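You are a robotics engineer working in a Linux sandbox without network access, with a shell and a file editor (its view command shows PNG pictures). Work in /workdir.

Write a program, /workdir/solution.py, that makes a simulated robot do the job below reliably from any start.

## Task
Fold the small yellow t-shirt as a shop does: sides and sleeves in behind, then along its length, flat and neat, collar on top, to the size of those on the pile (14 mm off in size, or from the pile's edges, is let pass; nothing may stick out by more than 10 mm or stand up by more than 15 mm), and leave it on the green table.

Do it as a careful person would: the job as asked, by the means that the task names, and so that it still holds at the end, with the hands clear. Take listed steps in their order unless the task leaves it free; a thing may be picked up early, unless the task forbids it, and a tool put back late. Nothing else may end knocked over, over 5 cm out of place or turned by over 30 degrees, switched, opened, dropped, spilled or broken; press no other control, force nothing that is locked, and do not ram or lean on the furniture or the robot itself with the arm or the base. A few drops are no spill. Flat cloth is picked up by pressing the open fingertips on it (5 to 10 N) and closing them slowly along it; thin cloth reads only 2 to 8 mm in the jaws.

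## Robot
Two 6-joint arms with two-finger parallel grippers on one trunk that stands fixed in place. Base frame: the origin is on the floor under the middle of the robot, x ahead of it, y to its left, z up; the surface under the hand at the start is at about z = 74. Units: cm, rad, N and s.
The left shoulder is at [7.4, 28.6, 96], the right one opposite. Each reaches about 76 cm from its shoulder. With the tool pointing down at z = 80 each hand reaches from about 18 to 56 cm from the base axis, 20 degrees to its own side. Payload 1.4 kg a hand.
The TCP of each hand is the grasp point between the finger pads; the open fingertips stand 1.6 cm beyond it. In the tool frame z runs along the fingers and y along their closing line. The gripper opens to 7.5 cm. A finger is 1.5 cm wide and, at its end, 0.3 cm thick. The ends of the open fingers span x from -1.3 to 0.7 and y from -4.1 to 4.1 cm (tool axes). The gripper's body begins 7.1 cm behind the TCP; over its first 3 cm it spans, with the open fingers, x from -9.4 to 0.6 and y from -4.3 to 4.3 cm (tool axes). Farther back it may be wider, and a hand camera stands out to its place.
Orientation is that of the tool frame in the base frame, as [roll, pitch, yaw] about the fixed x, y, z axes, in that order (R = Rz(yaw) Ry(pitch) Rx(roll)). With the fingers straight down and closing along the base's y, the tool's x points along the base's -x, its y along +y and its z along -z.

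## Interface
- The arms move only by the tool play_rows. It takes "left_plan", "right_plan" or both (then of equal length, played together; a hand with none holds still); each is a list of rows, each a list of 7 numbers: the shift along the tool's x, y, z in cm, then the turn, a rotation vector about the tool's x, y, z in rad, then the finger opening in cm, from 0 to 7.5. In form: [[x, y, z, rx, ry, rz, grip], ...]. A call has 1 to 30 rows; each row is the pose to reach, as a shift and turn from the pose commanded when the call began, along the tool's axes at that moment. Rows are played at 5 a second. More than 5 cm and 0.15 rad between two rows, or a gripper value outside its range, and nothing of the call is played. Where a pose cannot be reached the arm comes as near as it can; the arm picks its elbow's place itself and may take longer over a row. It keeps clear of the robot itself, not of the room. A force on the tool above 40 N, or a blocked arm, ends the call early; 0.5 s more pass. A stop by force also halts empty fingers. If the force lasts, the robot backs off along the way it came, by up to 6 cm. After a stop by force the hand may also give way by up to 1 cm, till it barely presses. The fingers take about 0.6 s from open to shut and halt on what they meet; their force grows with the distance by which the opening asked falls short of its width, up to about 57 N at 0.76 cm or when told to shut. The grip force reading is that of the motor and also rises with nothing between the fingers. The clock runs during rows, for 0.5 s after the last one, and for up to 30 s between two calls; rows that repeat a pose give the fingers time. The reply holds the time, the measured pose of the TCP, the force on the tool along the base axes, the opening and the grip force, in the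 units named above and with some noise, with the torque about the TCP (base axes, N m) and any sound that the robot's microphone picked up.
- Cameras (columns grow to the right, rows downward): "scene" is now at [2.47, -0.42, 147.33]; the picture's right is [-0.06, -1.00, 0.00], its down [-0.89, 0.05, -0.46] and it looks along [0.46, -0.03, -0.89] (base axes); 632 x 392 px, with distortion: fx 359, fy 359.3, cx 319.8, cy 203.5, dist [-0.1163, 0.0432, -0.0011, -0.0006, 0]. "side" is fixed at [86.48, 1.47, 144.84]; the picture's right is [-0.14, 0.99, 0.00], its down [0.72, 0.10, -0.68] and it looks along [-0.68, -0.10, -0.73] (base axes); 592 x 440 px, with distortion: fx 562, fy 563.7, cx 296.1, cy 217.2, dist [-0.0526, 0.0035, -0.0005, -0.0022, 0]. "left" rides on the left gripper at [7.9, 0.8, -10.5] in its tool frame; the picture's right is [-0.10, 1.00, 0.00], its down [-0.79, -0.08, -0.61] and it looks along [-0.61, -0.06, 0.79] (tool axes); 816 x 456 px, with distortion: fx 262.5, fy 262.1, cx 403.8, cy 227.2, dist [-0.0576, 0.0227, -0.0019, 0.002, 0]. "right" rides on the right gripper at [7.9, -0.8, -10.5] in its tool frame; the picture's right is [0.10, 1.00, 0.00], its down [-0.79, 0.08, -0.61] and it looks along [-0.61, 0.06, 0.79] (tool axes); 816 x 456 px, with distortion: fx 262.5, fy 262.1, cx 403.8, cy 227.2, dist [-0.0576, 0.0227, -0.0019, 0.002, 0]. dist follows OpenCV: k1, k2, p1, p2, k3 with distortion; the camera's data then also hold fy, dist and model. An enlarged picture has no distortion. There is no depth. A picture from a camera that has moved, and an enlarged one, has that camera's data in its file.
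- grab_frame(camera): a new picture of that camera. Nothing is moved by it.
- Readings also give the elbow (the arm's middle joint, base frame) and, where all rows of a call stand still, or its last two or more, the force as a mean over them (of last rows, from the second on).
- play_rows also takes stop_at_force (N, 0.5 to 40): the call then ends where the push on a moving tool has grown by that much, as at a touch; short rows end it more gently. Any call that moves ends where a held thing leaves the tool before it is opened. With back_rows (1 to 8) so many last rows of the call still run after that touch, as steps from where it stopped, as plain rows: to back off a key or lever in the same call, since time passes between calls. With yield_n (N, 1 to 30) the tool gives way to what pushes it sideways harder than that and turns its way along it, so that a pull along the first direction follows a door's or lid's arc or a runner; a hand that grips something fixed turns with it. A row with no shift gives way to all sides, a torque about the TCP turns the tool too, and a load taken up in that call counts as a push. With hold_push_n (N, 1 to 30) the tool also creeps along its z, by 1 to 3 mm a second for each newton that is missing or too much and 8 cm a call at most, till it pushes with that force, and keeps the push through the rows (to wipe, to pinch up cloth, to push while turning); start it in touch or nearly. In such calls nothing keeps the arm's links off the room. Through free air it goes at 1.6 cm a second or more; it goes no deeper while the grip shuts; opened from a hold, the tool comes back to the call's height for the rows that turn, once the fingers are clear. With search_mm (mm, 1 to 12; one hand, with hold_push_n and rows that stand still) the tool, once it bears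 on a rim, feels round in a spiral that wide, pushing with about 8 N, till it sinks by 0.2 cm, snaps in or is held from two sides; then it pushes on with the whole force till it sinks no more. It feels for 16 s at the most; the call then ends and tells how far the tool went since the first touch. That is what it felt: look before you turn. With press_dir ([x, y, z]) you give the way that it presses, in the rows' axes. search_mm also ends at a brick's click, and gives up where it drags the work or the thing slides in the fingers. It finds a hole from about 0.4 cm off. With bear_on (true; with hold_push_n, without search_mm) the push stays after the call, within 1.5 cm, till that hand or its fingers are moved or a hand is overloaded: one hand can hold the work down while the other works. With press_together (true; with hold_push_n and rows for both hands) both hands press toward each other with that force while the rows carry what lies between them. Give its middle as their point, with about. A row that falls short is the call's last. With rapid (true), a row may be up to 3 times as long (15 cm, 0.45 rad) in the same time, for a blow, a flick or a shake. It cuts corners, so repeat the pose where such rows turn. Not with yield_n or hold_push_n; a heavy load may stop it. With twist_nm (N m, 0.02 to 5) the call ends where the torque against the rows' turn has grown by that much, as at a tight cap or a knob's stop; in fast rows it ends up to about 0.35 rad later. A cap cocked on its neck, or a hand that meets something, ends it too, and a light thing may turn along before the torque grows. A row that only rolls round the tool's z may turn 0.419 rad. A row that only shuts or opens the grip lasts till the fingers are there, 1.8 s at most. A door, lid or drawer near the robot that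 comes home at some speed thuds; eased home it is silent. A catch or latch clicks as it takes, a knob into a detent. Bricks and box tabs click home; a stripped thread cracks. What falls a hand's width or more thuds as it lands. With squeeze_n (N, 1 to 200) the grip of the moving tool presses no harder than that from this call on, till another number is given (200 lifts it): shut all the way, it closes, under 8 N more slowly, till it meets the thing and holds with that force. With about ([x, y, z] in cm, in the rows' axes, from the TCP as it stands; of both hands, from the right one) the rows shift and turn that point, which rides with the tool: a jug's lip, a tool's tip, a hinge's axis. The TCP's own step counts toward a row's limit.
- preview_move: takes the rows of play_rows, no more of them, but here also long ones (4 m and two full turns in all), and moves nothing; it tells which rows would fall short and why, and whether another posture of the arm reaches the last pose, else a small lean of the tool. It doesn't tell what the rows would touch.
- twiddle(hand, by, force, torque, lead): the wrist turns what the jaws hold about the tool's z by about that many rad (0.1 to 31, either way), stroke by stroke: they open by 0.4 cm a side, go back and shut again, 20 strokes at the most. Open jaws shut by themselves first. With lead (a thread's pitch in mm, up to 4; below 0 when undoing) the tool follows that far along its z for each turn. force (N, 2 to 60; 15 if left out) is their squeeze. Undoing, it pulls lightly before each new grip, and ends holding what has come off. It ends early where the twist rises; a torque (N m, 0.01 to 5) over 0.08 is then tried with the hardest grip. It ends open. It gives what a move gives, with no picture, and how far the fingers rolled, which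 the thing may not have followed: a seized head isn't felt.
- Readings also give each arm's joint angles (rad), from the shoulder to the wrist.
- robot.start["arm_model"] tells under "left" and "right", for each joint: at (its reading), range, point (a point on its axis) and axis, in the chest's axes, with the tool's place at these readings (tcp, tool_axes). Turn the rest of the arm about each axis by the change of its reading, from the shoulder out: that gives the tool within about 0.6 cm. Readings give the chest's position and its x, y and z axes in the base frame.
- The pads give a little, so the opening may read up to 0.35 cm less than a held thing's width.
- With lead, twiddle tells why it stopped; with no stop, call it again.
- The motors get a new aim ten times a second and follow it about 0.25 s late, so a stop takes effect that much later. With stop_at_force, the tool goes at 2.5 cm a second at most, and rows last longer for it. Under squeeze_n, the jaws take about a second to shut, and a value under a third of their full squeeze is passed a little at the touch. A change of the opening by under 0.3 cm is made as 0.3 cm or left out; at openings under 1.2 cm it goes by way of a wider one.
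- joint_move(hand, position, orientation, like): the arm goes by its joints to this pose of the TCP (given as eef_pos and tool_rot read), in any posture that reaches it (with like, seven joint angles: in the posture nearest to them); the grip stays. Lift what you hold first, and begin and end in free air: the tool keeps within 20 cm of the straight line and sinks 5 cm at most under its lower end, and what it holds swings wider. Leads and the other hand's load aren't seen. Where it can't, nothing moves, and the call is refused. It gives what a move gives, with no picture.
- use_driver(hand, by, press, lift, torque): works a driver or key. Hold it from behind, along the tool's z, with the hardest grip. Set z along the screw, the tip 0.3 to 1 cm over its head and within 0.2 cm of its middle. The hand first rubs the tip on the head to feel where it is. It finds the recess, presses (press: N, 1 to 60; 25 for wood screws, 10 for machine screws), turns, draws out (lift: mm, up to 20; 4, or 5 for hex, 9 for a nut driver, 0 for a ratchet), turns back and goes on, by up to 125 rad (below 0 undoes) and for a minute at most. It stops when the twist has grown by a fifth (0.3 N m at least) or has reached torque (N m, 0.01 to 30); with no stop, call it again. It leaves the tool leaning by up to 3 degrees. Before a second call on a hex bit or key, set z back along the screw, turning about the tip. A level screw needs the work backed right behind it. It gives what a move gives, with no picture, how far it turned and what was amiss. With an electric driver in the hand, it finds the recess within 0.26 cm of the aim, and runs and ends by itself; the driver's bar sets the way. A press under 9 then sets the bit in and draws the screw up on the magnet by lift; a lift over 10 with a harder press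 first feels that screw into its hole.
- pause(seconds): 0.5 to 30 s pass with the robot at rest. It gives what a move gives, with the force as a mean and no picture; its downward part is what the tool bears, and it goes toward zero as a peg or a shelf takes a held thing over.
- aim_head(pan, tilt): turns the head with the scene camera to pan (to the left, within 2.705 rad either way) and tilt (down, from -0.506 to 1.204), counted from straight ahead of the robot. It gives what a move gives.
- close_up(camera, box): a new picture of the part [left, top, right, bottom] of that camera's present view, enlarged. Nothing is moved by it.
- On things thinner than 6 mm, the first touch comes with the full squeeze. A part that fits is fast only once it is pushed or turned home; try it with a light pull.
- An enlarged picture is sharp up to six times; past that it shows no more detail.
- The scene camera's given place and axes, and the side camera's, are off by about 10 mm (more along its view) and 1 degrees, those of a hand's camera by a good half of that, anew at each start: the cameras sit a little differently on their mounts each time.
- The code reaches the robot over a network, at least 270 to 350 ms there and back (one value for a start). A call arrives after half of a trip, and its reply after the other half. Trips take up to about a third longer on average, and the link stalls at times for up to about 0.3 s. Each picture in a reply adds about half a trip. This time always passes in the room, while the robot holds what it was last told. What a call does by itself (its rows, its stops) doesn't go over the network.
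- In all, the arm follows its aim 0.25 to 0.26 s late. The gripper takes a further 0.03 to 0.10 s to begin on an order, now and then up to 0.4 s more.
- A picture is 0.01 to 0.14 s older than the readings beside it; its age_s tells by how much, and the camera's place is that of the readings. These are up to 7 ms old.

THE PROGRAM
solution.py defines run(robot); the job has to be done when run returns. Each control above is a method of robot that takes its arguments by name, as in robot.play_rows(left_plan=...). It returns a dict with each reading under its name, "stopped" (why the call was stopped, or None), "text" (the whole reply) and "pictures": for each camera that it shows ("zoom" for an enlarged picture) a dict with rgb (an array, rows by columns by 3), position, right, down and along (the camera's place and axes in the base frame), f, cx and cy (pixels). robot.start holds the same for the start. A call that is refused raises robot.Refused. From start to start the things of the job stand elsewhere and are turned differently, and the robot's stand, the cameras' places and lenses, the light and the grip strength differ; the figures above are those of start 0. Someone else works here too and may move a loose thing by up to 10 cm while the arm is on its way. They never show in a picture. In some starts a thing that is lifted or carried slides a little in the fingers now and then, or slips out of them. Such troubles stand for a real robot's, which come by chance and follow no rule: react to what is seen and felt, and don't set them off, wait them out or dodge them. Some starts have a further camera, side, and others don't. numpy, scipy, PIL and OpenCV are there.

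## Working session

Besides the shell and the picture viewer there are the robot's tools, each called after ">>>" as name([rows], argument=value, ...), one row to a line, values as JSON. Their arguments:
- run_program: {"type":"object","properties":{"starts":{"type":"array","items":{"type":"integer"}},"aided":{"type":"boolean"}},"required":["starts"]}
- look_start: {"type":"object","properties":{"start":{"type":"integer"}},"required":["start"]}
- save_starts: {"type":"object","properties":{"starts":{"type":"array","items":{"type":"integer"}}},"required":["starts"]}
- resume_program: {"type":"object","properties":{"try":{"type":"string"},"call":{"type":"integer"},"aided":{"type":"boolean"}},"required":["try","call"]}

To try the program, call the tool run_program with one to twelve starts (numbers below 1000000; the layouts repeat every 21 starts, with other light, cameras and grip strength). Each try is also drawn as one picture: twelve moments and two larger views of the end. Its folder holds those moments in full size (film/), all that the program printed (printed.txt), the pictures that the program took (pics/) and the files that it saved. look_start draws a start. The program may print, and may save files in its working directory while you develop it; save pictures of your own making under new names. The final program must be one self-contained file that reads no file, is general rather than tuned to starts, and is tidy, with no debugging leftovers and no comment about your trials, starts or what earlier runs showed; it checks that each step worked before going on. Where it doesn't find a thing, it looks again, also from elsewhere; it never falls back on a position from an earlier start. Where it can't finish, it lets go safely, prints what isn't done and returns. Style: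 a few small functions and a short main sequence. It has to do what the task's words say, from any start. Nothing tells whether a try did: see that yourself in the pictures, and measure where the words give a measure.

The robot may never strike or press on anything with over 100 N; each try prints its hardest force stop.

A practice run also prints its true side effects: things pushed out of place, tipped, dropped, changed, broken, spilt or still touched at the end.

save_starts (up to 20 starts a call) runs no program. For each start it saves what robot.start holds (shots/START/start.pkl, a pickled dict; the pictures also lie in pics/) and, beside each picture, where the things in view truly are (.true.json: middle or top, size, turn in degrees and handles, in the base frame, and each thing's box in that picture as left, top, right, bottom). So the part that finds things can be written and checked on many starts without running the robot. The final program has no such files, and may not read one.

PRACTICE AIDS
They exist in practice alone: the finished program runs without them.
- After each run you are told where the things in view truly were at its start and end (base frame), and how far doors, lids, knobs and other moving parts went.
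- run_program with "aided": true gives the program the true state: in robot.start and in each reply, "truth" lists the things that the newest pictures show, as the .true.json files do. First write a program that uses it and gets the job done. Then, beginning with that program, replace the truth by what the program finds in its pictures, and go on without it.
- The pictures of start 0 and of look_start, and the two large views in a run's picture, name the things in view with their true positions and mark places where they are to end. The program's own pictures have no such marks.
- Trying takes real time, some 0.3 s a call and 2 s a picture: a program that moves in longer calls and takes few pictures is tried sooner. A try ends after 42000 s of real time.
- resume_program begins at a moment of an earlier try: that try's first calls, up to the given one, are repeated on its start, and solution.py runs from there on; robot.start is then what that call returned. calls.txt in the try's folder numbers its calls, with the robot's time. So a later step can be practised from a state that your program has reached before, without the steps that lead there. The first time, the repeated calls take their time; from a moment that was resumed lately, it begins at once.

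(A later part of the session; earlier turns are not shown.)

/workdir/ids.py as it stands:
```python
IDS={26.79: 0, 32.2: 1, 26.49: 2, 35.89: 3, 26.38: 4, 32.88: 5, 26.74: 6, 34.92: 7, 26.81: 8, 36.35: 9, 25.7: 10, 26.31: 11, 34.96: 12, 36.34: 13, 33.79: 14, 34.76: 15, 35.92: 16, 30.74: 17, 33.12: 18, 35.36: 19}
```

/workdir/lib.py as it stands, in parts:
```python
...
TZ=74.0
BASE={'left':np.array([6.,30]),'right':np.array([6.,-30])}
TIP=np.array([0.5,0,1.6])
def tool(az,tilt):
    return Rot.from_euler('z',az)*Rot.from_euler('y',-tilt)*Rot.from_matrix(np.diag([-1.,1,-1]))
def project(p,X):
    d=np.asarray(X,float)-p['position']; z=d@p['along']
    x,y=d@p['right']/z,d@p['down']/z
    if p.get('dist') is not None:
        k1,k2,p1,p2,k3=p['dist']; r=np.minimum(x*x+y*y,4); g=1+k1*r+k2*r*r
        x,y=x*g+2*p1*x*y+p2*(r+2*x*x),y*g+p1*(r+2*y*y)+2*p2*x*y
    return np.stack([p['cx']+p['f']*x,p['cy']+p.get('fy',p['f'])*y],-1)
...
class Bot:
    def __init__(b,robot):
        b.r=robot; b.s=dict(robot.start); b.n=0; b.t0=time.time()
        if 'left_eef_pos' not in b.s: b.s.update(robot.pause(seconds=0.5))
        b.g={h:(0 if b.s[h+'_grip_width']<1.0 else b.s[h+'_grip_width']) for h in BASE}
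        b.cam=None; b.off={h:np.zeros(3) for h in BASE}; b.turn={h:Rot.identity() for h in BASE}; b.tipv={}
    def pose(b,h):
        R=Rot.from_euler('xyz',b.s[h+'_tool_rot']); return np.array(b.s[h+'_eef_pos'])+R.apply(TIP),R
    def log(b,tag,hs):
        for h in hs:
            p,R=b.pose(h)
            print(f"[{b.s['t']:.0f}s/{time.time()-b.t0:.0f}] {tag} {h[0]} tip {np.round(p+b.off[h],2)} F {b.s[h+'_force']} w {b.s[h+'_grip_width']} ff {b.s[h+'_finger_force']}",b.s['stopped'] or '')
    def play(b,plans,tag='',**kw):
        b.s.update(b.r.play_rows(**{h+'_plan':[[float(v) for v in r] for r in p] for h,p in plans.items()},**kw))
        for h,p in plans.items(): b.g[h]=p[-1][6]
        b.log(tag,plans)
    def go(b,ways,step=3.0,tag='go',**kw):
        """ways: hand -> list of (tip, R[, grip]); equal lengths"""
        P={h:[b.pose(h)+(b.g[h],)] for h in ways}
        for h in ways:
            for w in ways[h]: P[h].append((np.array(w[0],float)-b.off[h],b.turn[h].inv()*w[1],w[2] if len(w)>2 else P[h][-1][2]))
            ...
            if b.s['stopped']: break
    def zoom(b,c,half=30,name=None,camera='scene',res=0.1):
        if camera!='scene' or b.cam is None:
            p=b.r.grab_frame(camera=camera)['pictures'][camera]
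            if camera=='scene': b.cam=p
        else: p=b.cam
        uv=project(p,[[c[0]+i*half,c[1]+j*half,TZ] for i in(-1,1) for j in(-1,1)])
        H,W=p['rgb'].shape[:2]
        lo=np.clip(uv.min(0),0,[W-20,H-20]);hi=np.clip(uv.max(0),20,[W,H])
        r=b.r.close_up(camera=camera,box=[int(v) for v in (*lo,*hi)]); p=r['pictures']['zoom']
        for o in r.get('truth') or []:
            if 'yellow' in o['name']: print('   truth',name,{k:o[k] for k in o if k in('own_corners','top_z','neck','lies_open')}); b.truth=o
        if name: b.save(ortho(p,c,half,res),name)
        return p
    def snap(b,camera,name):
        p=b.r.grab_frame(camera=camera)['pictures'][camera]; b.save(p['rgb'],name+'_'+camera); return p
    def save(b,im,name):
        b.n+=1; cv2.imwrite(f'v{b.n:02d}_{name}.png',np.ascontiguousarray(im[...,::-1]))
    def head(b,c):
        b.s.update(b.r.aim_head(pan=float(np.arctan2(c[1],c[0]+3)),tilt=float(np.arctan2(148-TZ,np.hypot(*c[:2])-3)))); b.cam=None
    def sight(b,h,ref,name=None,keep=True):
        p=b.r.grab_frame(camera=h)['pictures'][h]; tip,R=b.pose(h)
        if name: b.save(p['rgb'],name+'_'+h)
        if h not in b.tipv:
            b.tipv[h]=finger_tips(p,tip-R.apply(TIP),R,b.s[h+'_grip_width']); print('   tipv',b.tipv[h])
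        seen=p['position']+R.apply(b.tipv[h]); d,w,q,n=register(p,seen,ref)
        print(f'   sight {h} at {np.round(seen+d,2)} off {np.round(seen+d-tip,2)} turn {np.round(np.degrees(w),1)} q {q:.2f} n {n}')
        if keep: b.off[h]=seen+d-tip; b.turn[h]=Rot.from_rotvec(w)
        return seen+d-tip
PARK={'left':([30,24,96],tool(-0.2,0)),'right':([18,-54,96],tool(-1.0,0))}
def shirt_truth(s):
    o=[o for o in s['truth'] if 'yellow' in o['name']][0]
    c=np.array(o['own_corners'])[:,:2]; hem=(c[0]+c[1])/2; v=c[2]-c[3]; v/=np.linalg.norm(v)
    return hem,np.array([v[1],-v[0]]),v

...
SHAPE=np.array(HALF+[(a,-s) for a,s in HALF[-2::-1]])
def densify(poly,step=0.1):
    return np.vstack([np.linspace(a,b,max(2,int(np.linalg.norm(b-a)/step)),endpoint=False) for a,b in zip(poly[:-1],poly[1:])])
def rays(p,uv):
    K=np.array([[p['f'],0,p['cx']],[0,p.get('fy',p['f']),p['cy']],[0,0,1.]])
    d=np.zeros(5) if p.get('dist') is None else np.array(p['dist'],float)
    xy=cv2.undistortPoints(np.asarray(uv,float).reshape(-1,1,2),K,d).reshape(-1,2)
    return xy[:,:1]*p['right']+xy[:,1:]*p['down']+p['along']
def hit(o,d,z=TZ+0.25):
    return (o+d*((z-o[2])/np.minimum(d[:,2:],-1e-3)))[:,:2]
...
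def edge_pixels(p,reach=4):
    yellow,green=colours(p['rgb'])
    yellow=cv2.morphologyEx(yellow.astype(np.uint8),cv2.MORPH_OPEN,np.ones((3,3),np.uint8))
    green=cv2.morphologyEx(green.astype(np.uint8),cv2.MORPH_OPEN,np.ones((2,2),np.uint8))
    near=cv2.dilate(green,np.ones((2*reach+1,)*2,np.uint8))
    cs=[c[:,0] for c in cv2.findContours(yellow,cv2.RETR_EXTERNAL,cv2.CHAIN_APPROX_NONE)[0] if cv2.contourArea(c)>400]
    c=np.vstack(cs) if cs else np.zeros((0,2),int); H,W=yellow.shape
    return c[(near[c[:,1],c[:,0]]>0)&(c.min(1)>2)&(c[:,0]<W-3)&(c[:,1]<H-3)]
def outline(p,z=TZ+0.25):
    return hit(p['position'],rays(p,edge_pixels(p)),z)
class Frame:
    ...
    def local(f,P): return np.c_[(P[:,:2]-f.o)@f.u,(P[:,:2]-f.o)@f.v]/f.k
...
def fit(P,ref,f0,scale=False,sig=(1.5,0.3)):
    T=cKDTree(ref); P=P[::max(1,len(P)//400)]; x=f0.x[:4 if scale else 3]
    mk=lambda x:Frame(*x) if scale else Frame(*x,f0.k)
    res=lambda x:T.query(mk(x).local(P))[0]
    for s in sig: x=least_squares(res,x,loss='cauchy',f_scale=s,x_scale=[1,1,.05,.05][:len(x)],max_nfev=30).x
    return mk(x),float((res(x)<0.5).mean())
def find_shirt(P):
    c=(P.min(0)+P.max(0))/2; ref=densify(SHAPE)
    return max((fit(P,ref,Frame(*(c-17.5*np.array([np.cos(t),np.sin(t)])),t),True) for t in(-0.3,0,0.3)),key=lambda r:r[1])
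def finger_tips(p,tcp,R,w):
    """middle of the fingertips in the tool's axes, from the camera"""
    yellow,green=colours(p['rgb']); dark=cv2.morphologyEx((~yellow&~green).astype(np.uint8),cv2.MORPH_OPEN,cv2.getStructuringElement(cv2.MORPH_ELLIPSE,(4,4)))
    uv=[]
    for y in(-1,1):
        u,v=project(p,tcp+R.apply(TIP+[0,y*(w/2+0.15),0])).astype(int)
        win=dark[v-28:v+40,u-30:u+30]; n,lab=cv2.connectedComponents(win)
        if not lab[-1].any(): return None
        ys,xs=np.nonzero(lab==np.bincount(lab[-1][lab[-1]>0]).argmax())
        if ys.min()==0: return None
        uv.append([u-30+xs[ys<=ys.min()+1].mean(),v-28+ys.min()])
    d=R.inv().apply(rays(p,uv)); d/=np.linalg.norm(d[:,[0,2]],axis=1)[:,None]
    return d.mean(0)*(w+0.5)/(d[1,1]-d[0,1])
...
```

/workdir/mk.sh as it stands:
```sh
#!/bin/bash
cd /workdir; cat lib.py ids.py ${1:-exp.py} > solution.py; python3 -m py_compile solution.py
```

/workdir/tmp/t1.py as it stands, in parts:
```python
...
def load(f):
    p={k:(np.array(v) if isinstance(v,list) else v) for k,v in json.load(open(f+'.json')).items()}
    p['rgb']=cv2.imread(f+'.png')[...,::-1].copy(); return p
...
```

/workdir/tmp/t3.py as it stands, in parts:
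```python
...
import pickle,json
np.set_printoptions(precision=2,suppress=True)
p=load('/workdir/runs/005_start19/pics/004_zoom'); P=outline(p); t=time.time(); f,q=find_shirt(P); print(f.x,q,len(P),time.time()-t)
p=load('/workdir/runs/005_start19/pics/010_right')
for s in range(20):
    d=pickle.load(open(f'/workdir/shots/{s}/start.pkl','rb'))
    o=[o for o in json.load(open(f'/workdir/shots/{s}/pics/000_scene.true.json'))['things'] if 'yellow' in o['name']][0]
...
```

View /workdir/tmp/a.png

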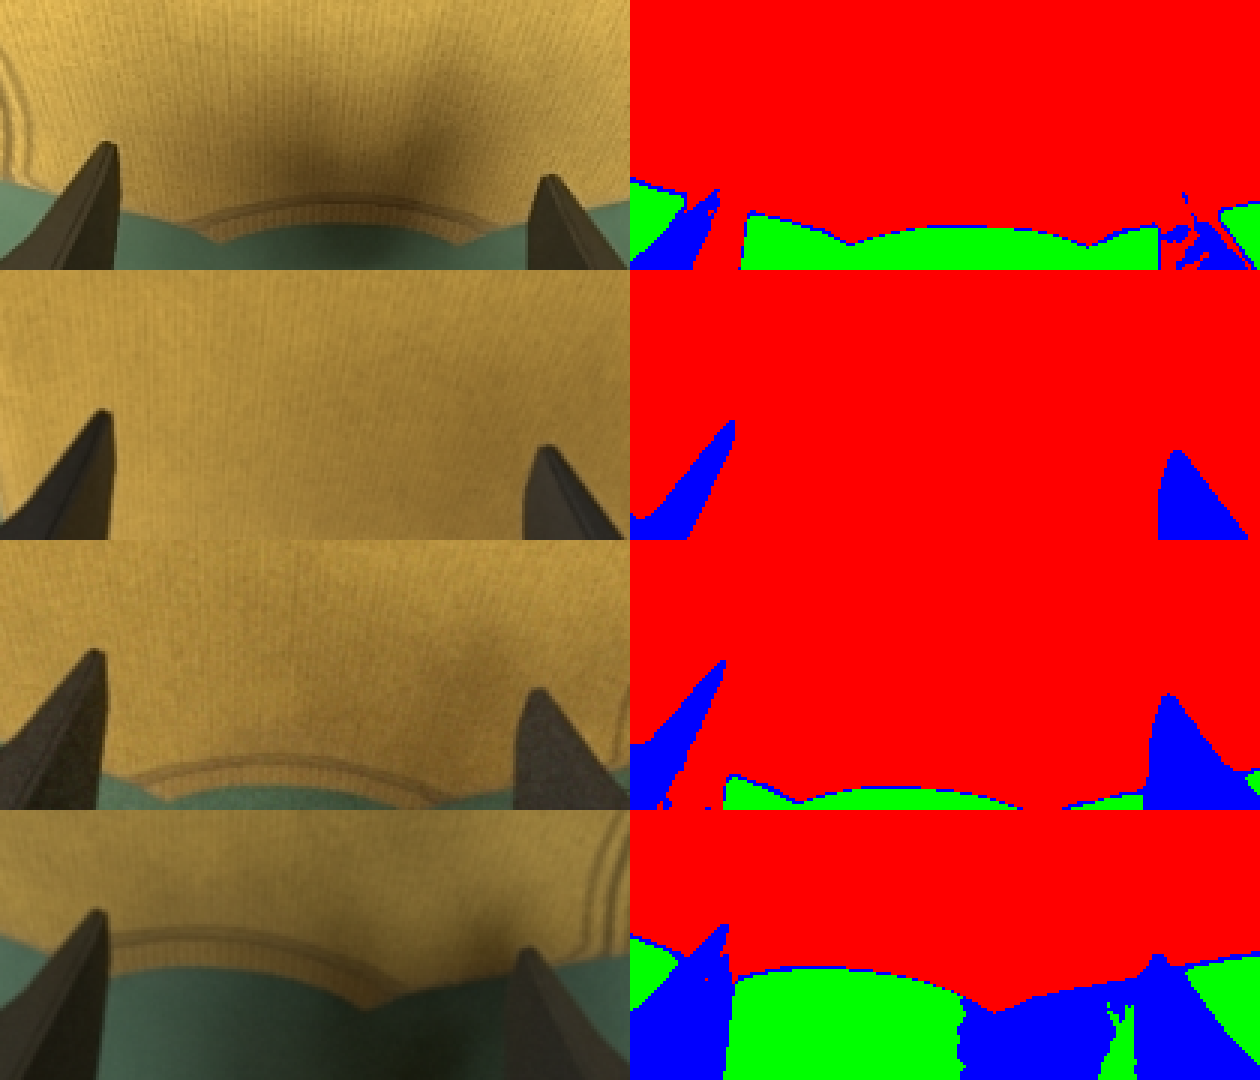

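```bash
cd /workdir && python3 - <<'EOF'
s=open('lib.py').read()
a=s.index('def finger_tips'); 
s=s[:a]+'''def finger_tips(p,tip,R,w):
    """middle of the fingertips in the tool's axes, from the camera"""
    red=cv2.GaussianBlur(p['rgb'][...,0].astype(np.float32),(0,0),0.7); uv=[]
    for y in(-1,1):
        u,v=project(p,tip+R.apply([0,y*(w/2+0.2),0])).astype(int)
        win=red[v-28:v+32,u-30:u+30]; n,lab=cv2.connectedComponents((win<0.66*np.median(win[:25])).astype(np.uint8))
        if not lab[-1].any(): return None
        ys,xs=np.nonzero(lab==np.bincount(lab[-1][lab[-1]>0]).argmax())
        if ys.min()==0: return None
        uv.append([u-30+xs[ys<=ys.min()+2].mean(),v-28+ys.min()])
    d=R.inv().apply(rays(p,uv)); d/=np.linalg.norm(d[:,[0,2]],axis=1)[:,None]
    return d.mean(0)*(w+0.5)/(d[1,1]-d[0,1])
def gripper_mask(p,tip,R,w):
    m=np.zeros(p['rgb'].shape[:2],np.uint8)
    parts=[[(0.2,y*w/2,0.2),(0.2,y*(w/2+0.5),0.2),(-2,y*w/2,0),(-8,y*w/2,-7),(0.2,y*w/2,-8),(0.2,y*(w/2+2.4),-7)] for y in(-1,1)]
    parts.append([(x,y,z) for x,z in((0.3,-7.3),(1,-12)) for y in(-6.5,6.5)])
    for q in parts: cv2.fillConvexPoly(m,cv2.convexHull(project(p,tip+R.apply(q)).astype(np.int32)),1)
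    return cv2.dilate(m,np.ones((13,13),np.uint8))>0
def register(p,tip,hidden,ref,x0,sd,reach=32):
    """error of the tip's place and of the hand's turn, from the cloth's outline in a hand picture"""
    uv=edge_pixels(p); d=rays(p,uv[~hidden[uv[:,1],uv[:,0]]]); d/=np.linalg.norm(d,axis=1)[:,None]
    d=d[(d[:,2]<-0.25)&(np.linalg.norm(hit(p['position'],d)-tip[:2],axis=1)<reach)]
    d=d[::max(1,len(d)//200)]; T=cKDTree(ref); arm=p['position']-tip; wt=np.sqrt(-d[:,2])
    def res(x):
        Q=Rot.from_rotvec(x[3:]); return T.query(hit(tip+x[:3]+Q.apply(arm),Q.apply(d)))[0]*wt
    x=x0
    for s,n in((1.5,30),(0.5,60),(0.2,100)):
        x=least_squares(lambda x:np.r_[np.sqrt(np.log1p((res(x)/s)**2)*n/len(d)),(x-x0)/sd],x,x_scale=sd,max_nfev=25).x
    return x,float((res(x)<0.3).mean()),len(d)
def stretch(h,tip,R):
    W=tip+R.apply([-4.3,0,-16.7]-TIP); r=np.r_[W[:2]-BASE[h],0]; r/=np.linalg.norm(r)
    n=np.array([-r[1],r[0],0]); z=R.apply([0,0,1]); z=z-n*(z@n); z/=np.linalg.norm(z)
    return np.linalg.norm(W-7.4*z-np.r_[BASE[h]+2*r[:2],96])
'''
a=s.index('    def sight'); e=s.index('PARK={')
s=s[:a]+'''    def sight(b,h,ref,name=None,keep=True):
        p=b.r.grab_frame(camera=h)['pictures'][h]; tip,R=b.pose(h); w=b.s[h+'_grip_width']
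        if name: b.save(p['rgb'],name+'_'+h)
        first=h not in b.tipv
        if first:
            b.tipv[h]=finger_tips(p,tip,R,w); log('   tipv',b.tipv[h])
        seen=p['position']+R.apply(b.tipv[h]); x0=np.r_[b.off[h]+tip-seen,b.turn[h].as_rotvec()]
        x,q,n=register(p,seen,gripper_mask(p,seen,R,w),ref,x0,np.array([2,2,1.5,.06,.06,.06])*(1 if first else 0.5),45 if first else 32)
        off=seen+x[:3]-tip
        log(f'   sight {h} at {np.round(tip+off,2)} off {np.round(off,2)} turn {np.round(np.degrees(x[3:]),1)} q {q:.2f} n {n}')
        if keep: b.off[h]=off; b.turn[h]=Rot.from_rotvec(x[3:])
        return off
'''+s[e:]
s=s.replace("print(","log(").replace("TZ=74.0\n","TZ=74.0\nnp.set_printoptions(precision=2,suppress=True)\ndef log(*a):\n    with open('log.txt','a') as f: print(*a,file=f)\n")
s=s.replace("        b.log(tag,plans)\n","""        b.log(tag,plans)
        for l in b.s['text'].split('\\n'):
            if not l.startswith(('left_','right_','t:','chest','head','left joints','right joints')): log('      !',l)
""")
open('lib.py','w').write(s)
EOF
cat > tmp/t5.py <<'EOF'
import sys; sys.path.insert(0,'/workdir'); sys.path.insert(0,'/workdir/tmp')
from lib import *
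import pickle, kin
tiles=[]
for s in range(20):
    d=pickle.load(open(f'/workdir/shots/{s}/start.pkl','rb')); out=[]
    for h in('left','right'):
        R=Rot.from_euler('xyz',d[h+'_tool_rot']); tip=np.array(d[h+'_eef_pos'])+R.apply(TIP); p=d['pictures'][h]
        ft=finger_tips(p,tip,R,7.5); out.append(None if ft is None else ft+R.inv().apply(p['position']-tip))
        if s<2:
            m=gripper_mask(p,p['position']+R.apply(ft),R,7.5); im=p['rgb'].copy(); im[m,2]=200; tiles.append(im[120:,100:716])
    print(s,*out)
cv2.imwrite('/workdir/tmp/a.png',np.vstack([np.hstack(tiles[:2]),np.hstack(tiles[2:])])[...,::-1])
A=kin.load()['right']; rng=np.random.default_rng(0)
for i in range(8):
    tip=np.array([rng.uniform(45,62),rng.uniform(-35,-5),75]); R=Rot.from_rotvec([rng.uniform(-.7,.7),0,0])*tool(0,rng.uniform(0,.6))
    q,e=A.ik(tip-R.apply(TIP),R.as_matrix()); P=A.fk(q,True)[3]; print(round(stretch('right',tip,R),1),round(np.linalg.norm(P[3]-P[1]),1),round(e,2),q)
EOF
python3 tmp/t5.py
cat > exp.py <<'EOF'
def look(b,name):
    b.go({h:[PARK[h]] for h in PARK},4.8)
    p=b.zoom(b.c,26,name); b.ref=outline(p); return b.ref
def run(robot):
    b=Bot(robot); hem,u,v=shirt_truth(robot.start); b.c=hem+17*u; k=IDS[round(robot.start['left_eef_pos'][0],2)]
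    b.head(b.c); F,q=find_shirt(look(b,'start')); log(F.x,q)
    h='right'; b.go({h:[(F(12,0,14),tool(F.th,0.1))]},4.8); b.sight(h,b.ref,'high')
    for a,s,tilt in((10,-19,0.2),(35.5,-16,0.6)):
      for back in (0,0.45):
        R=tool(F.th,tilt); P=F(a,s); r=np.r_[P[:2]-BASE[h],0]; r/=np.linalg.norm(r); log('TARGET',P,tilt,back,stretch(h,P,R))
        b.go({h:[(P+[0,0,5],R,4)]},4.5); b.sight(h,b.ref)
        b.go({h:[(P+[0,0,1.5],R,4)]},2); b.sight(h,b.ref,None,False)
        for i in range(4):
            d=b.pose(h)[1].inv().apply(np.array([0,0,-1.])-(back*r if i else 0))
            b.play({h:[np.r_[d*j,0,0,0,4] for j in(.5,1,1,1)]},'down'); log('      q',b.s[h+'_joint angles']); b.sight(h,b.ref,None,False)
        b.play({h:[np.r_[-d*j,0,0,0,4] for j in(2,4,6)]},'up')
EOF
./mk.sh
```

```text
0 [ 0.19  0.07 -0.34] [-0.39 -0.08  0.29]
1 [-0.57  0.94  0.08] [ 1.35 -0.61 -2.37]
2 [ 0.17 -0.24 -0.78] None
3 [ 0.45  0.6  -1.04] [-0.66 -0.08  0.54]
4 [0.09 0.35 0.51] [ 0.53 -0.13 -0.67]
5 [ 0.46 -0.06 -0.17] [-0.76 -0.26  0.97]
6 [-0.4   0.    1.06] None
7 [ 0.1   0.69 -1.8 ] [ 0.23  0.01 -0.23]
8 None [-0.09  0.27 -0.11]
9 [-0.1  -0.06 -0.06] [-0.45 -0.13  0.97]
10 [ 0.04  0.58 -1.04] [ 1.11 -0.07  0.1 ]
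11 [-0.14 -0.06  0.5 ] None
12 [-0.43 -0.18 -0.05] [ 0.92  0.05 -0.14]
13 [-0.56 -0.4   0.09] None
14 [ 1.25  0.51 -2.61] None
15 [ 0.02 -0.29 -0.27] [0.36 0.13 0.15]
16 None [ 0.66  1.18 -0.21]
17 [-0.01 -0.26  0.56] None
18 None None
19 [-0.06 -0.13 -0.04] None
55.5 51.5 3.33 [0.25 1.62 0.1  1.54 2.19 0.28]
48.1 48.1 0.02 [0.38 1.13 0.98 0.58 1.6  0.4 ]
52.3 51.6 0.51 [0.28 1.47 0.33 1.19 1.15 0.32]
55.1 51.4 3.04 [-0.17  1.4   0.43  1.22  1.24 -0.14]
53.1 51.5 1.55 [0.3  1.56 0.09 1.31 1.91 0.23]
33.1 33.2 0.02 [-0.15  0.6   1.99  0.19  1.29 -0.05]
37.1 37.2 0.01 [-0.11  0.86  1.77 -0.15  0.94  0.33]
48.1 48.2 0.01 [0.19 1.12 0.97 0.76 1.36 0.25]
```

View /workdir/tmp/a.png

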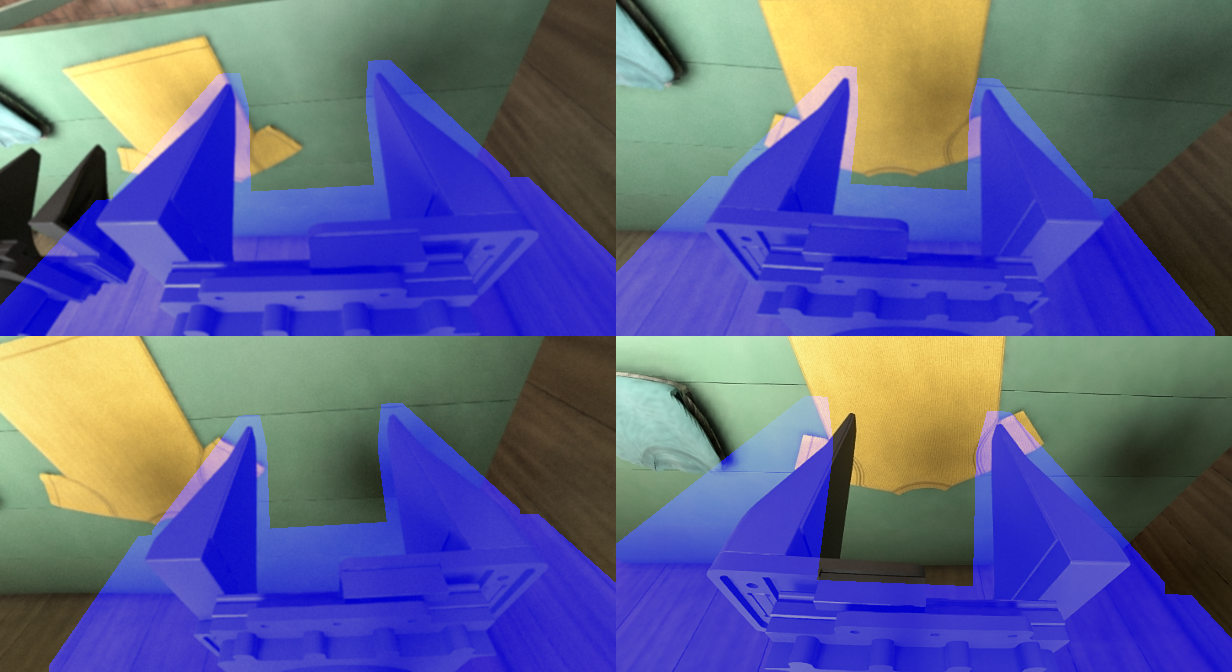

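>>> run_program(starts=[1,8], aided=true)

```text
start 1: the program ran to its end; ended at 67 s after 58 calls; force stops 0; side effects: none; picture: runs/007_start1/film.png
truly, at the start (base frame, cm): green table top [59.0, -30.0, 74.0], turned -90.0 degrees; small yellow t-shirt middle [46.5, -22.3, 74.2], its own corners (two of the hem, then the upper outer ends) [[30.6, -38.5, 74.2], [26.4, -11.9, 74.5], [51.8, -0.3, 74.3], [58.4, -41.6, 74.3]], the middle of its top edge [62.3, -19.8, 74.2], 100% lying open
truly, at the end (base frame, cm): green table top [59.0, -30.0, 74.0], turned -90.0 degrees; small yellow t-shirt middle [46.5, -22.3, 74.2], its own corners (two of the hem, then the upper outer ends) [[30.6, -38.5, 74.2], [26.4, -11.9, 74.5], [51.8, -0.3, 74.3], [58.4, -41.6, 74.3]], the middle of its top edge [62.3, -19.8, 74.2], 100% lying open; folded teal t-shirt middle [48.2, -60.0, 77.0], turned -94.0 degrees; folded white t-shirt middle [49.0, -61.3, 75.0], turned -96.0 degrees

start 8: the program ran to its end; ended at 70 s after 58 calls; force stops 0; side effects: none; picture: runs/007_start8/film.png
truly, at the start (base frame, cm): green table top [59.0, -30.0, 74.0], turned -90.0 degrees; small yellow t-shirt middle [47.7, -20.6, 74.2], its own corners (two of the hem, then the upper outer ends) [[27.5, -30.9, 74.2], [31.8, -4.4, 74.5], [59.7, -1.3, 74.3], [53.0, -42.6, 74.3]], the middle of its top edge [63.5, -23.1, 74.2], 100% lying open; folded teal t-shirt middle [39.5, -60.0, 77.0], turned -57.0 degrees; folded white t-shirt middle [40.5, -60.1, 75.0], turned -60.0 degrees
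truly, at the end (base frame, cm): green table top [59.0, -30.0, 74.0], turned -90.0 degrees; small yellow t-shirt middle [47.7, -20.6, 74.2], its own corners (two of the hem, then the upper outer ends) [[27.5, -30.9, 74.2], [31.8, -4.4, 74.5], [59.7, -1.3, 74.3], [53.0, -42.6, 74.3]], the middle of its top edge [63.5, -23.1, 74.2], 100% lying open; folded white t-shirt middle [40.5, -60.1, 75.0], turned -60.0 degrees; folded teal t-shirt middle [39.5, -60.0, 77.0], turned -57.0 degrees
```

```bash
cd /workdir; cat runs/007_start1/log.txt | grep -v '   q' | cut -c1-130; grep -E 'TARGET|down|sight' runs/007_start8/log.txt | tail -22 | cut -c1-110
```

```text
[4s/11] go l tip [30.45 23.79 95.82] F [0.5, -1.2, -0.6] w 7.5 ff 0.1 
[4s/11] go r tip [ 17.94 -53.88  95.94] F [-1.3, 1.6, -0.8] w 7.5 ff 0.1 
   truth start {'top_z': 74.9, 'own_corners': [[30.6, -38.5, 74.2], [26.4, -11.9, 74.5], [51.8, -0.3, 74.3], [58.4, -41.6, 74.3]],
[ 29.57 -26.43   0.16   1.03] 0.9805555555555555
[8s/25] go r tip [ 41.48 -24.5   88.45] F [-1.8, -0.1, -0.8] w 7.5 ff 0.1 
   tipv [-7.5   1.11 11.89]
   sight right at [ 42.4  -25.33  89.39] off [ 0.92 -0.84  0.95] turn [ 0.8 -1.3 -3.2] q 1.00 n 237
TARGET [ 42.8  -44.18  74.  ] 0.2 0 37.312501408319704
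[10s/32] go r tip [ 43.35 -44.32  79.46] F [-0.1, -0.1, 0.8] w 3.98 ff 0.1 
   sight right at [ 43.16 -45.51  79.23] off [ 0.74 -2.02  0.71] turn [ 1.3 -1.5 -3.7] q 0.98 n 377
[12s/37] go r tip [ 43.11 -44.53  75.62] F [-0.7, 0.2, 1.4] w 3.98 ff 0.1 
   sight right at [ 43.08 -44.56  75.55] off [ 0.71 -2.05  0.64] turn [ 1.2 -1.6 -3.9] q 1.00 n 275
[14s/43] down r tip [ 43.11 -44.46  74.64] F [-1.3, -0.9, 2.6] w 3.98 ff 0.0 
   sight right at [ 43.11 -44.55  74.59] off [ 0.74 -2.11  0.66] turn [ 1.2 -1.4 -3.9] q 1.00 n 262
[17s/50] down r tip [ 43.1  -44.48  74.59] F [-2.3, -1.2, 8.6] w 3.98 ff 0.0 
   sight right at [ 43.09 -44.53  74.55] off [ 0.72 -2.07  0.67] turn [ 1.2 -1.5 -3.9] q 1.00 n 264
[19s/57] down r tip [ 43.11 -44.5   74.54] F [-2.6, -0.4, 14.2] w 3.98 ff 0.0 
   sight right at [ 43.06 -44.55  74.59] off [ 0.69 -2.07  0.76] turn [ 1.1 -1.1 -3.6] q 1.00 n 270
[21s/65] down r tip [ 43.09 -44.51  74.49] F [-4.8, -0.3, 19.9] w 4.0 ff 0.0 
   sight right at [ 43.08 -44.5   74.52] off [ 0.73 -2.02  0.74] turn [ 1.1 -1.2 -3.5] q 1.00 n 274
[23s/73] up r tip [ 42.13 -44.18  75.99] F [0.2, 0.4, -0.9] w 3.98 ff 0.0 
TARGET [ 42.8  -44.18  74.  ] 0.2 0.45 37.312501408319704
[24s/75] go r tip [ 43.23 -44.27  79.33] F [0.0, -0.3, -0.8] w 3.98 ff 0.2 
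   sight right at [ 43.19 -44.3   79.32] off [ 0.69 -2.05  0.7 ] turn [ 1.4 -1.5 -3.7] q 1.00 n 213
[26s/81] go r tip [ 43.39 -44.33  76.82] F [0.5, -0.3, -0.2] w 3.98 ff 0.1 
   sight right at [ 43.35 -44.34  76.81] off [ 0.65 -2.05  0.7 ] turn [ 1.4 -1.4 -3.8] q 1.00 n 351
[28s/87] down r tip [ 43.48 -44.33  75.86] F [0.6, -0.8, 0.0] w 3.98 ff 0.1 
   sight right at [ 43.42 -44.41  75.88] off [ 0.63 -2.13  0.72] turn [ 1.3 -1.2 -3.7] q 1.00 n 301
[31s/93] down r tip [ 43.   -44.17  74.88] F [0.4, -0.6, 0.0] w 3.98 ff 0.1 
   sight right at [ 42.95 -44.28  74.94] off [ 0.64 -2.15  0.76] turn [ 1.1 -0.9 -3.5] q 1.00 n 268
[33s/100] down r tip [ 42.95 -44.15  74.61] F [-0.2, -0.7, 9.1] w 3.98 ff 0.1 
   sight right at [ 42.87 -44.24  74.72] off [ 0.61 -2.14  0.81] turn [ 1.  -0.9 -3.4] q 1.00 n 270
[35s/106] down r tip [ 42.94 -44.14  74.57] F [-0.8, -2.3, 15.3] w 3.98 ff 0.0 
   sight right at [ 42.91 -44.14  74.61] off [ 0.66 -2.05  0.75] turn [ 1.1 -1.2 -3.4] q 1.00 n 276
[37s/112] up r tip [ 43.98 -44.47  77.55] F [-1.4, 0.2, -0.2] w 3.98 ff 0.0 
TARGET [ 68.29 -37.03  74.  ] 0.6 0 50.55772047179205
[39s/117] go r tip [ 69.02 -37.74  80.61] F [-3.2, -0.2, 0.2] w 3.98 ff 0.0 
   sight right at [ 70.67 -38.06  80.94] off [ 2.35 -2.36  1.04] turn [ 2.3 -0.7 -2.2] q 1.00 n 296
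[41s/124] go r tip [ 68.27 -36.96  75.02] F [-0.3, -0.8, 3.8] w 3.98 ff 0.1 
   sight right at [ 68.01 -36.73  74.27] off [ 2.08 -2.13  0.3 ] turn [ 2.4  0.  -2.3] q 1.00 n 265
[44s/130] down r tip [ 68.26 -36.97  74.97] F [-1.6, 0.0, 7.7] w 3.98 ff 0.1 
   sight right at [ 67.96 -36.74  74.29] off [ 2.05 -2.14  0.37] turn [ 2.4 -0.1 -2.3] q 1.00 n 270
[46s/137] down r tip [ 68.27 -36.98  74.94] F [-3.8, 0.0, 9.2] w 3.98 ff 0.0 
   sight right at [ 68.   -36.77  74.27] off [ 2.07 -2.15  0.37] turn [ 2.5 -0.2 -2.2] q 1.00 n 270
[48s/145] down r tip [ 68.29 -36.97  74.89] F [-4.8, -0.1, 9.5] w 3.98 ff 0.1 
   sight right at [ 67.99 -36.71  74.31] off [ 2.05 -2.1   0.46] turn [ 2.2 -0.2 -2.5] q 1.00 n 270
[50s/153] down r tip [ 68.28 -36.97  74.82] F [-8.5, 0.9, 11.5] w 3.98 ff 0.1 
   sight right at [ 68.04 -36.78  74.24] off [ 2.11 -2.17  0.46] turn [ 2.4 -0.1 -2.3] q 1.00 n 271
[52s/159] up r tip [ 67.68 -36.69  75.37] F [2.3, 0.8, -1.4] w 3.98 ff 0.0 
TARGET [ 68.29 -37.03  74.  ] 0.6 0.45 50.55772047179205
[54s/162] go r tip [ 68.18 -36.77  79.11] F [3.3, -1.2, -0.9] w 3.98 ff 0.1 
   sight right at [ 67.66 -36.7   78.55] off [ 1.83 -2.29  0.47] turn [ 2.5 -0.2 -2.1] q 1.00 n 242
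[56s/168] go r tip [ 68.97 -36.95  77.88] F [2.1, -0.1, 0.4] w 3.98 ff 0.0 
   sight right at [ 69.12 -36.97  77.86] off [ 1.98 -2.31  0.45] turn [ 2.6  0.6 -2. ] q 1.00 n 213
[58s/174] down r tip [ 69.14 -37.07  77.04] F [0.7, 0.2, 1.0] w 3.98 ff 0.0 
   sight right at [ 69.29 -37.09  77.05] off [ 1.98 -2.32  0.49] turn [ 2.7  0.1 -2.1] q 1.00 n 224
[60s/179] down r tip [ 68.69 -37.01  75.81] F [1.0, -0.5, 0.0] w 3.98 ff 0.0 
   sight right at [ 68.78 -37.01  75.73] off [ 1.93 -2.29  0.39] turn [ 2.6  0.4 -2.2] q 1.00 n 242
[62s/186] down r tip [ 68.11 -36.94  74.52] F [1.4, -0.9, -0.3] w 3.98 ff 0.2 
   sight right at [ 68.22 -36.85  74.38] off [ 1.94 -2.21  0.33] turn [ 2.7 -0.  -2.2] q 1.00 n 262
[64s/191] down r tip [ 68.11 -36.93  74.41] F [-0.7, -0.2, 7.2] w 4.0 ff 0.2 
   sight right at [ 68.3  -36.78  74.29] off [ 2.02 -2.14  0.36] turn [ 2.8  0.1 -2.1] q 1.00 n 258
[66s/196] up r tip [ 70.4  -37.13  79.56] F [-5.2, 0.7, -0.4] w 3.98 ff 0.0 
TARGET [ 63.56 -39.57  74.  ] 0.6 0 45.84220518691015
   sight right at [ 64.39 -40.45  80.13] off [ 1.38 -0.91 -0.27] turn [1.1 1.4 2.2] q 1.00 n 367
   sight right at [ 64.04 -39.59  75.66] off [ 1.35 -0.88 -0.48] turn [1.1 1.9 2.1] q 1.00 n 262
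[46s/130] down r tip [ 64.04 -39.5   74.85] F [-1.1, 1.3, 0.1] w 3.99 ff 0.2 
   sight right at [ 64.02 -39.53  74.7 ] off [ 1.36 -0.94 -0.42] turn [1.4 1.9 2.1] q 1.00 n 266
[48s/136] down r tip [ 64.07 -39.5   74.14] F [-1.6, -0.7, 4.4] w 3.99 ff 0.2 
   sight right at [ 64.15 -39.53  73.97] off [ 1.45 -0.94 -0.44] turn [1.4 1.8 2. ] q 1.00 n 248
[51s/144] down r tip [ 64.08 -39.5   74.07] F [-4.1, -0.2, 7.3] w 3.99 ff 0.0 
   sight right at [ 64.18 -39.53  73.96] off [ 1.47 -0.94 -0.38] turn [1.2 1.7 2. ] q 1.00 n 246
[53s/150] down r tip [ 64.07 -39.5   74.01] F [-5.9, 0.0, 10.0] w 3.99 ff 0.0 
   sight right at [ 64.11 -39.56  73.99] off [ 1.41 -0.97 -0.3 ] turn [1.2 1.7 2. ] q 1.00 n 243
TARGET [ 63.56 -39.57  74.  ] 0.6 0.45 45.84220518691015
   sight right at [ 63.93 -39.59  79.42] off [ 1.29 -0.82 -0.38] turn [1.1 1.6 2.3] q 1.00 n 211
   sight right at [ 64.35 -39.51  77.99] off [ 1.35 -0.88 -0.29] turn [0.9 2.3 2.1] q 1.00 n 217
[61s/169] down r tip [ 63.97 -39.54  76.51] F [-1.0, -0.9, 0.7] w 3.99 ff 0.1 
   sight right at [ 63.99 -39.61  76.57] off [ 1.31 -0.89 -0.32] turn [1.  2.  2.1] q 1.00 n 244
[63s/175] down r tip [ 63.69 -39.44  75.59] F [-0.1, -0.2, 0.5] w 3.99 ff 0.1 
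   sight right at [ 63.81 -39.52  75.55] off [ 1.41 -0.9  -0.42] turn [1.3 1.8 2.3] q 1.00 n 256
[65s/181] down r tip [ 63.24 -39.38  74.63] F [-0.2, -0.2, 0.9] w 3.99 ff 0.1 
   sight right at [ 63.52 -39.39  74.49] off [ 1.57 -0.83 -0.52] turn [1.4 1.7 2.4] q 1.00 n 243
[68s/187] down r tip [ 62.99 -39.29  74.04] F [-3.9, -0.6, 7.4] w 3.99 ff 0.2 
   sight right at [ 63.24 -39.23  74.04] off [ 1.54 -0.75 -0.38] turn [1.3 1.4 2.4] q 1.00 n 235
```

```bash
cd /workdir
python3 - <<'EOF'
s=open('lib.py').read()
a=s.index('    def play(b'); e=s.index('    def zoom(b')
s=s[:a]+'''    def at(b,h): return b.pose(h)[0]+b.off[h]
    def go(b,ways,step=3.0,tag='go',fine=False,**kw):
        """ways: hand -> list of (tip, R[, grip]); equal lengths"""
        P={}
        for h in ways:
            lag=b.cmd[h][0]-b.pose(h)[0] if fine else 0
            P[h]=[b.cmd[h]]
            for w in ways[h]: P[h].append((np.array(w[0],float)-b.off[h]+lag,b.turn[h].inv()*w[1],w[2] if len(w)>2 else P[h][-1][2]))
        b.run(P,step,tag,**kw)
    def by(b,h,moves,step=3.0,tag='by',**kw):
        p,R,g=b.cmd[h]; b.run({h:[b.cmd[h]]+[(p+d,R,w) for d,w in moves]},step,tag,**kw)
    def run(b,P,step,tag,**kw):
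        D={h:[] for h in P}
        for i in range(len(next(iter(P.values())))-1):
            n=int(np.ceil(max(max(np.linalg.norm(P[h][i+1][0]-P[h][i][0])/step,(P[h][i][1].inv()*P[h][i+1][1]).magnitude()/0.13,1e-3) for h in P)))
            for h in P:
                (p0,R0,g0),(p1,R1,g1)=P[h][i],P[h][i+1]; w=(R0.inv()*R1).as_rotvec()
                D[h]+=[(p0+(p1-p0)*k/n,R0*Rot.from_rotvec(w*k/n),g0+(g1-g0)*k/n) for k in range(1,n+1)]
        for a in range(0,len(next(iter(D.values()))),30):
            plans={}
            for h in P:
                p0,R0,_=b.cmd[h]; t0=p0-R0.apply(TIP)
                plans[h+'_plan']=[[float(v) for v in np.r_[R0.inv().apply(p-R.apply(TIP)-t0),(R0.inv()*R).as_rotvec(),np.clip(g,0,7.5)]] for p,R,g in D[h][a:a+30]]
                b.cmd[h]=D[h][a:a+30][-1]
            b.s.update(b.r.play_rows(**plans,**kw)); b.log(tag,P)
            odd=[l for l in b.s['text'].split('\\n') if not l.startswith(('left_','right_','t:','chest','head','left joints','right joints'))]
            if odd or b.s['stopped']:
                log('      !',odd)
                for h in P: b.cmd[h]=b.pose(h)+(b.cmd[h][2],)
                break
'''+s[e:]
s=s.replace("b.tipv={}\n","b.tipv={}\n        b.cmd={h:b.pose(h)+(b.g[h],) for h in BASE}\n",1)
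s=s.replace("def stretch(h","""def least_tilt(h,poses,az,most=48.0):
    for t in np.arange(0.1,0.66,0.05):
        if max(stretch(h,P,L*tool(az,t)) for P,L in poses)<most: break
    return t
def stretch(h""")
open('lib.py','w').write(s)
EOF
cat > steps.py <<'EOF'
UP=np.array([0,0,1.]); I=Rot.identity()
def look(b,name):
    b.go({h:[PARK[h]] for h in PARK},4.5)
    p=b.zoom(b.c,26,name); b.ref=outline(p,TZ+0.4); return b.ref
def refit(P,F,keep=lambda a,s:np.abs(s)<99):
    ref=densify(SHAPE); ref=ref[keep(*ref.T)]; return fit(P[keep(*F.local(P).T)],ref,F,sig=(0.8,0.25))
def side_line(P,F,sg,lo=2,hi=32):
    a,s=F.local(P).T; k=(a>lo)&(a<hi)&(sg*s>4)&(sg*s<12.5)
    if k.sum()<20: return None
    x=least_squares(lambda x:x[0]+x[1]*a[k]/34-sg*s[k],[np.median(sg*s[k]),0],loss='cauchy',f_scale=0.2).x
    return np.round([x[0],x[0]+x[1],a[k].min(),a[k].max()],2)
def pinch(b,h,P,R,out,w,top=0.0,pin=1.2,n=6,name='p'):
    """P: where the inner finger goes; out: unit vector to the outer finger"""
    mid=P+out*w/2
    b.go({h:[(mid+UP*(top+7),R,w),(mid+UP*(top+4),R)]},4,'over'); b.sight(h,b.ref)
    b.go({h:[(mid+UP*(top+2),R)]},1,'near',fine=True)
    b.go({h:[(mid+UP*(top+0.5),R),(mid+UP*(top-1.2),R)]},0.8,'press',fine=True)
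    for i in range(2):
        if b.s[h+'_force'][2]<4.5: b.by(h,[(-UP*.5,w),(-UP,w)],tag='more')
    got=b.at(h)-out*w/2; b.snap(h,name+'press')
    b.by(h,[(-out*pin*(w-g)/2,g) for g in list(np.linspace(w,0,n+1)[1:])+[0]],tag='shut')
    return got
def flip(b,h,F,sg,a=23.5,s=17.7,w=4.0,da=1.0,fl=8.15,short=0.8,lean=0.7,high=0.7):
    out=np.r_[sg*F.v,0]; L=lambda k:Rot.from_rotvec(np.r_[F.u,0]*sg*lean*k)
    tilt=least_tilt(h,[(F(a,sg*(s+2),3),I),(F(a+da,sg*(2*fl-s-2),5),L(1))],F.th); R=tool(F.th,tilt); log('FLIP',sg,'tilt',tilt)
    b.go({h:[(F(a,sg*(2*fl-s),9),L(1)*R,w)]},4.5); b.sight(h,b.ref); place=b.off[h],b.turn[h]
    got=F.local(pinch(b,h,F(a,sg*s),R,out,w)[None])[0]; log('   PICK',got); a,s=got[0],abs(got[1])
    r=s-fl; arc=lambda t:(F(a+da*t/np.pi,sg*(fl+(r-short*t/np.pi)*np.cos(t)),1.5+high*r*np.sin(t)),L(t/np.pi)*R)
    b.go({h:[(b.at(h)+UP*2,R)]+[arc(t) for t in(0.6,1.0,1.4)]},3,'rise')
    keep=lambda a,s:(sg*s<5)
    F2,q=refit(outline(b.zoom(b.c,26,'mid')),F,keep); log('   shift',F2.x-F.x,q); F=F2
    b.off[h],b.turn[h]=place
    b.go({h:[arc(t) for t in(1.8,2.2,2.6,2.9)]},3,'fall'); b.go({h:[arc(np.pi)]},1.5,'land',fine=True)
    P=outline(b.zoom(b.c,26,'held'),TZ+0.4); F2,q=refit(P,F,keep); log('   PLACE',F2.local(b.at(h)[None])[0],b.at(h)[2]-TZ,'line',side_line(P,F2,sg),'shift',F2.x-F.x); b.snap(h,'held')
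    back=-(L(1)*R).apply([0,0,1]); back-=np.r_[F.u,0]*(back[:2]@F.u)
    b.by(h,[(UP*0.5,1.0),(UP*1.2+back*0.5,2.0),(UP*1.5+back*3,2.0),(UP*6+back*4,2.0)],2.5,'free')
    P=look(b,'fold'); F,q=refit(P,F2,lambda a,s:(sg*s<5)&((s>-5)|(sg<0)) if sg<0 else np.abs(s)<6.5); log('   LINE',side_line(P,F,-1),side_line(P,F,1),'shift',F.x-F2.x,q)
    return F
EOF
cat > exp.py <<'EOF'
def run(robot):
    b=Bot(robot); hem,u,v=shirt_truth(robot.start); b.c=hem+17*u; k=IDS[round(robot.start['left_eef_pos'][0],2)]
    b.head(b.c); F,q=find_shirt(look(b,'start')); log(F.x,q)
    h='right'; b.go({h:[(F(12,0,14),tool(F.th,0.1))]},4.5); b.sight(h,b.ref)
    kw={1:dict(),2:dict(da=2.0),8:dict(a=22.5,s=17.2),15:dict(da=1.0,lean=0.4),19:dict(a=22,s=17.5,w=3.5,da=0.5)}[k]
    for sg in(-1,1): F=flip(b,h,F,sg,**kw)
    b.zoom(b.c,26,None,camera='side')
EOF
sed -i 's/cat lib.py ids.py/cat lib.py ids.py steps.py/' mk.sh; ./mk.sh
```

```text
(no output)
```

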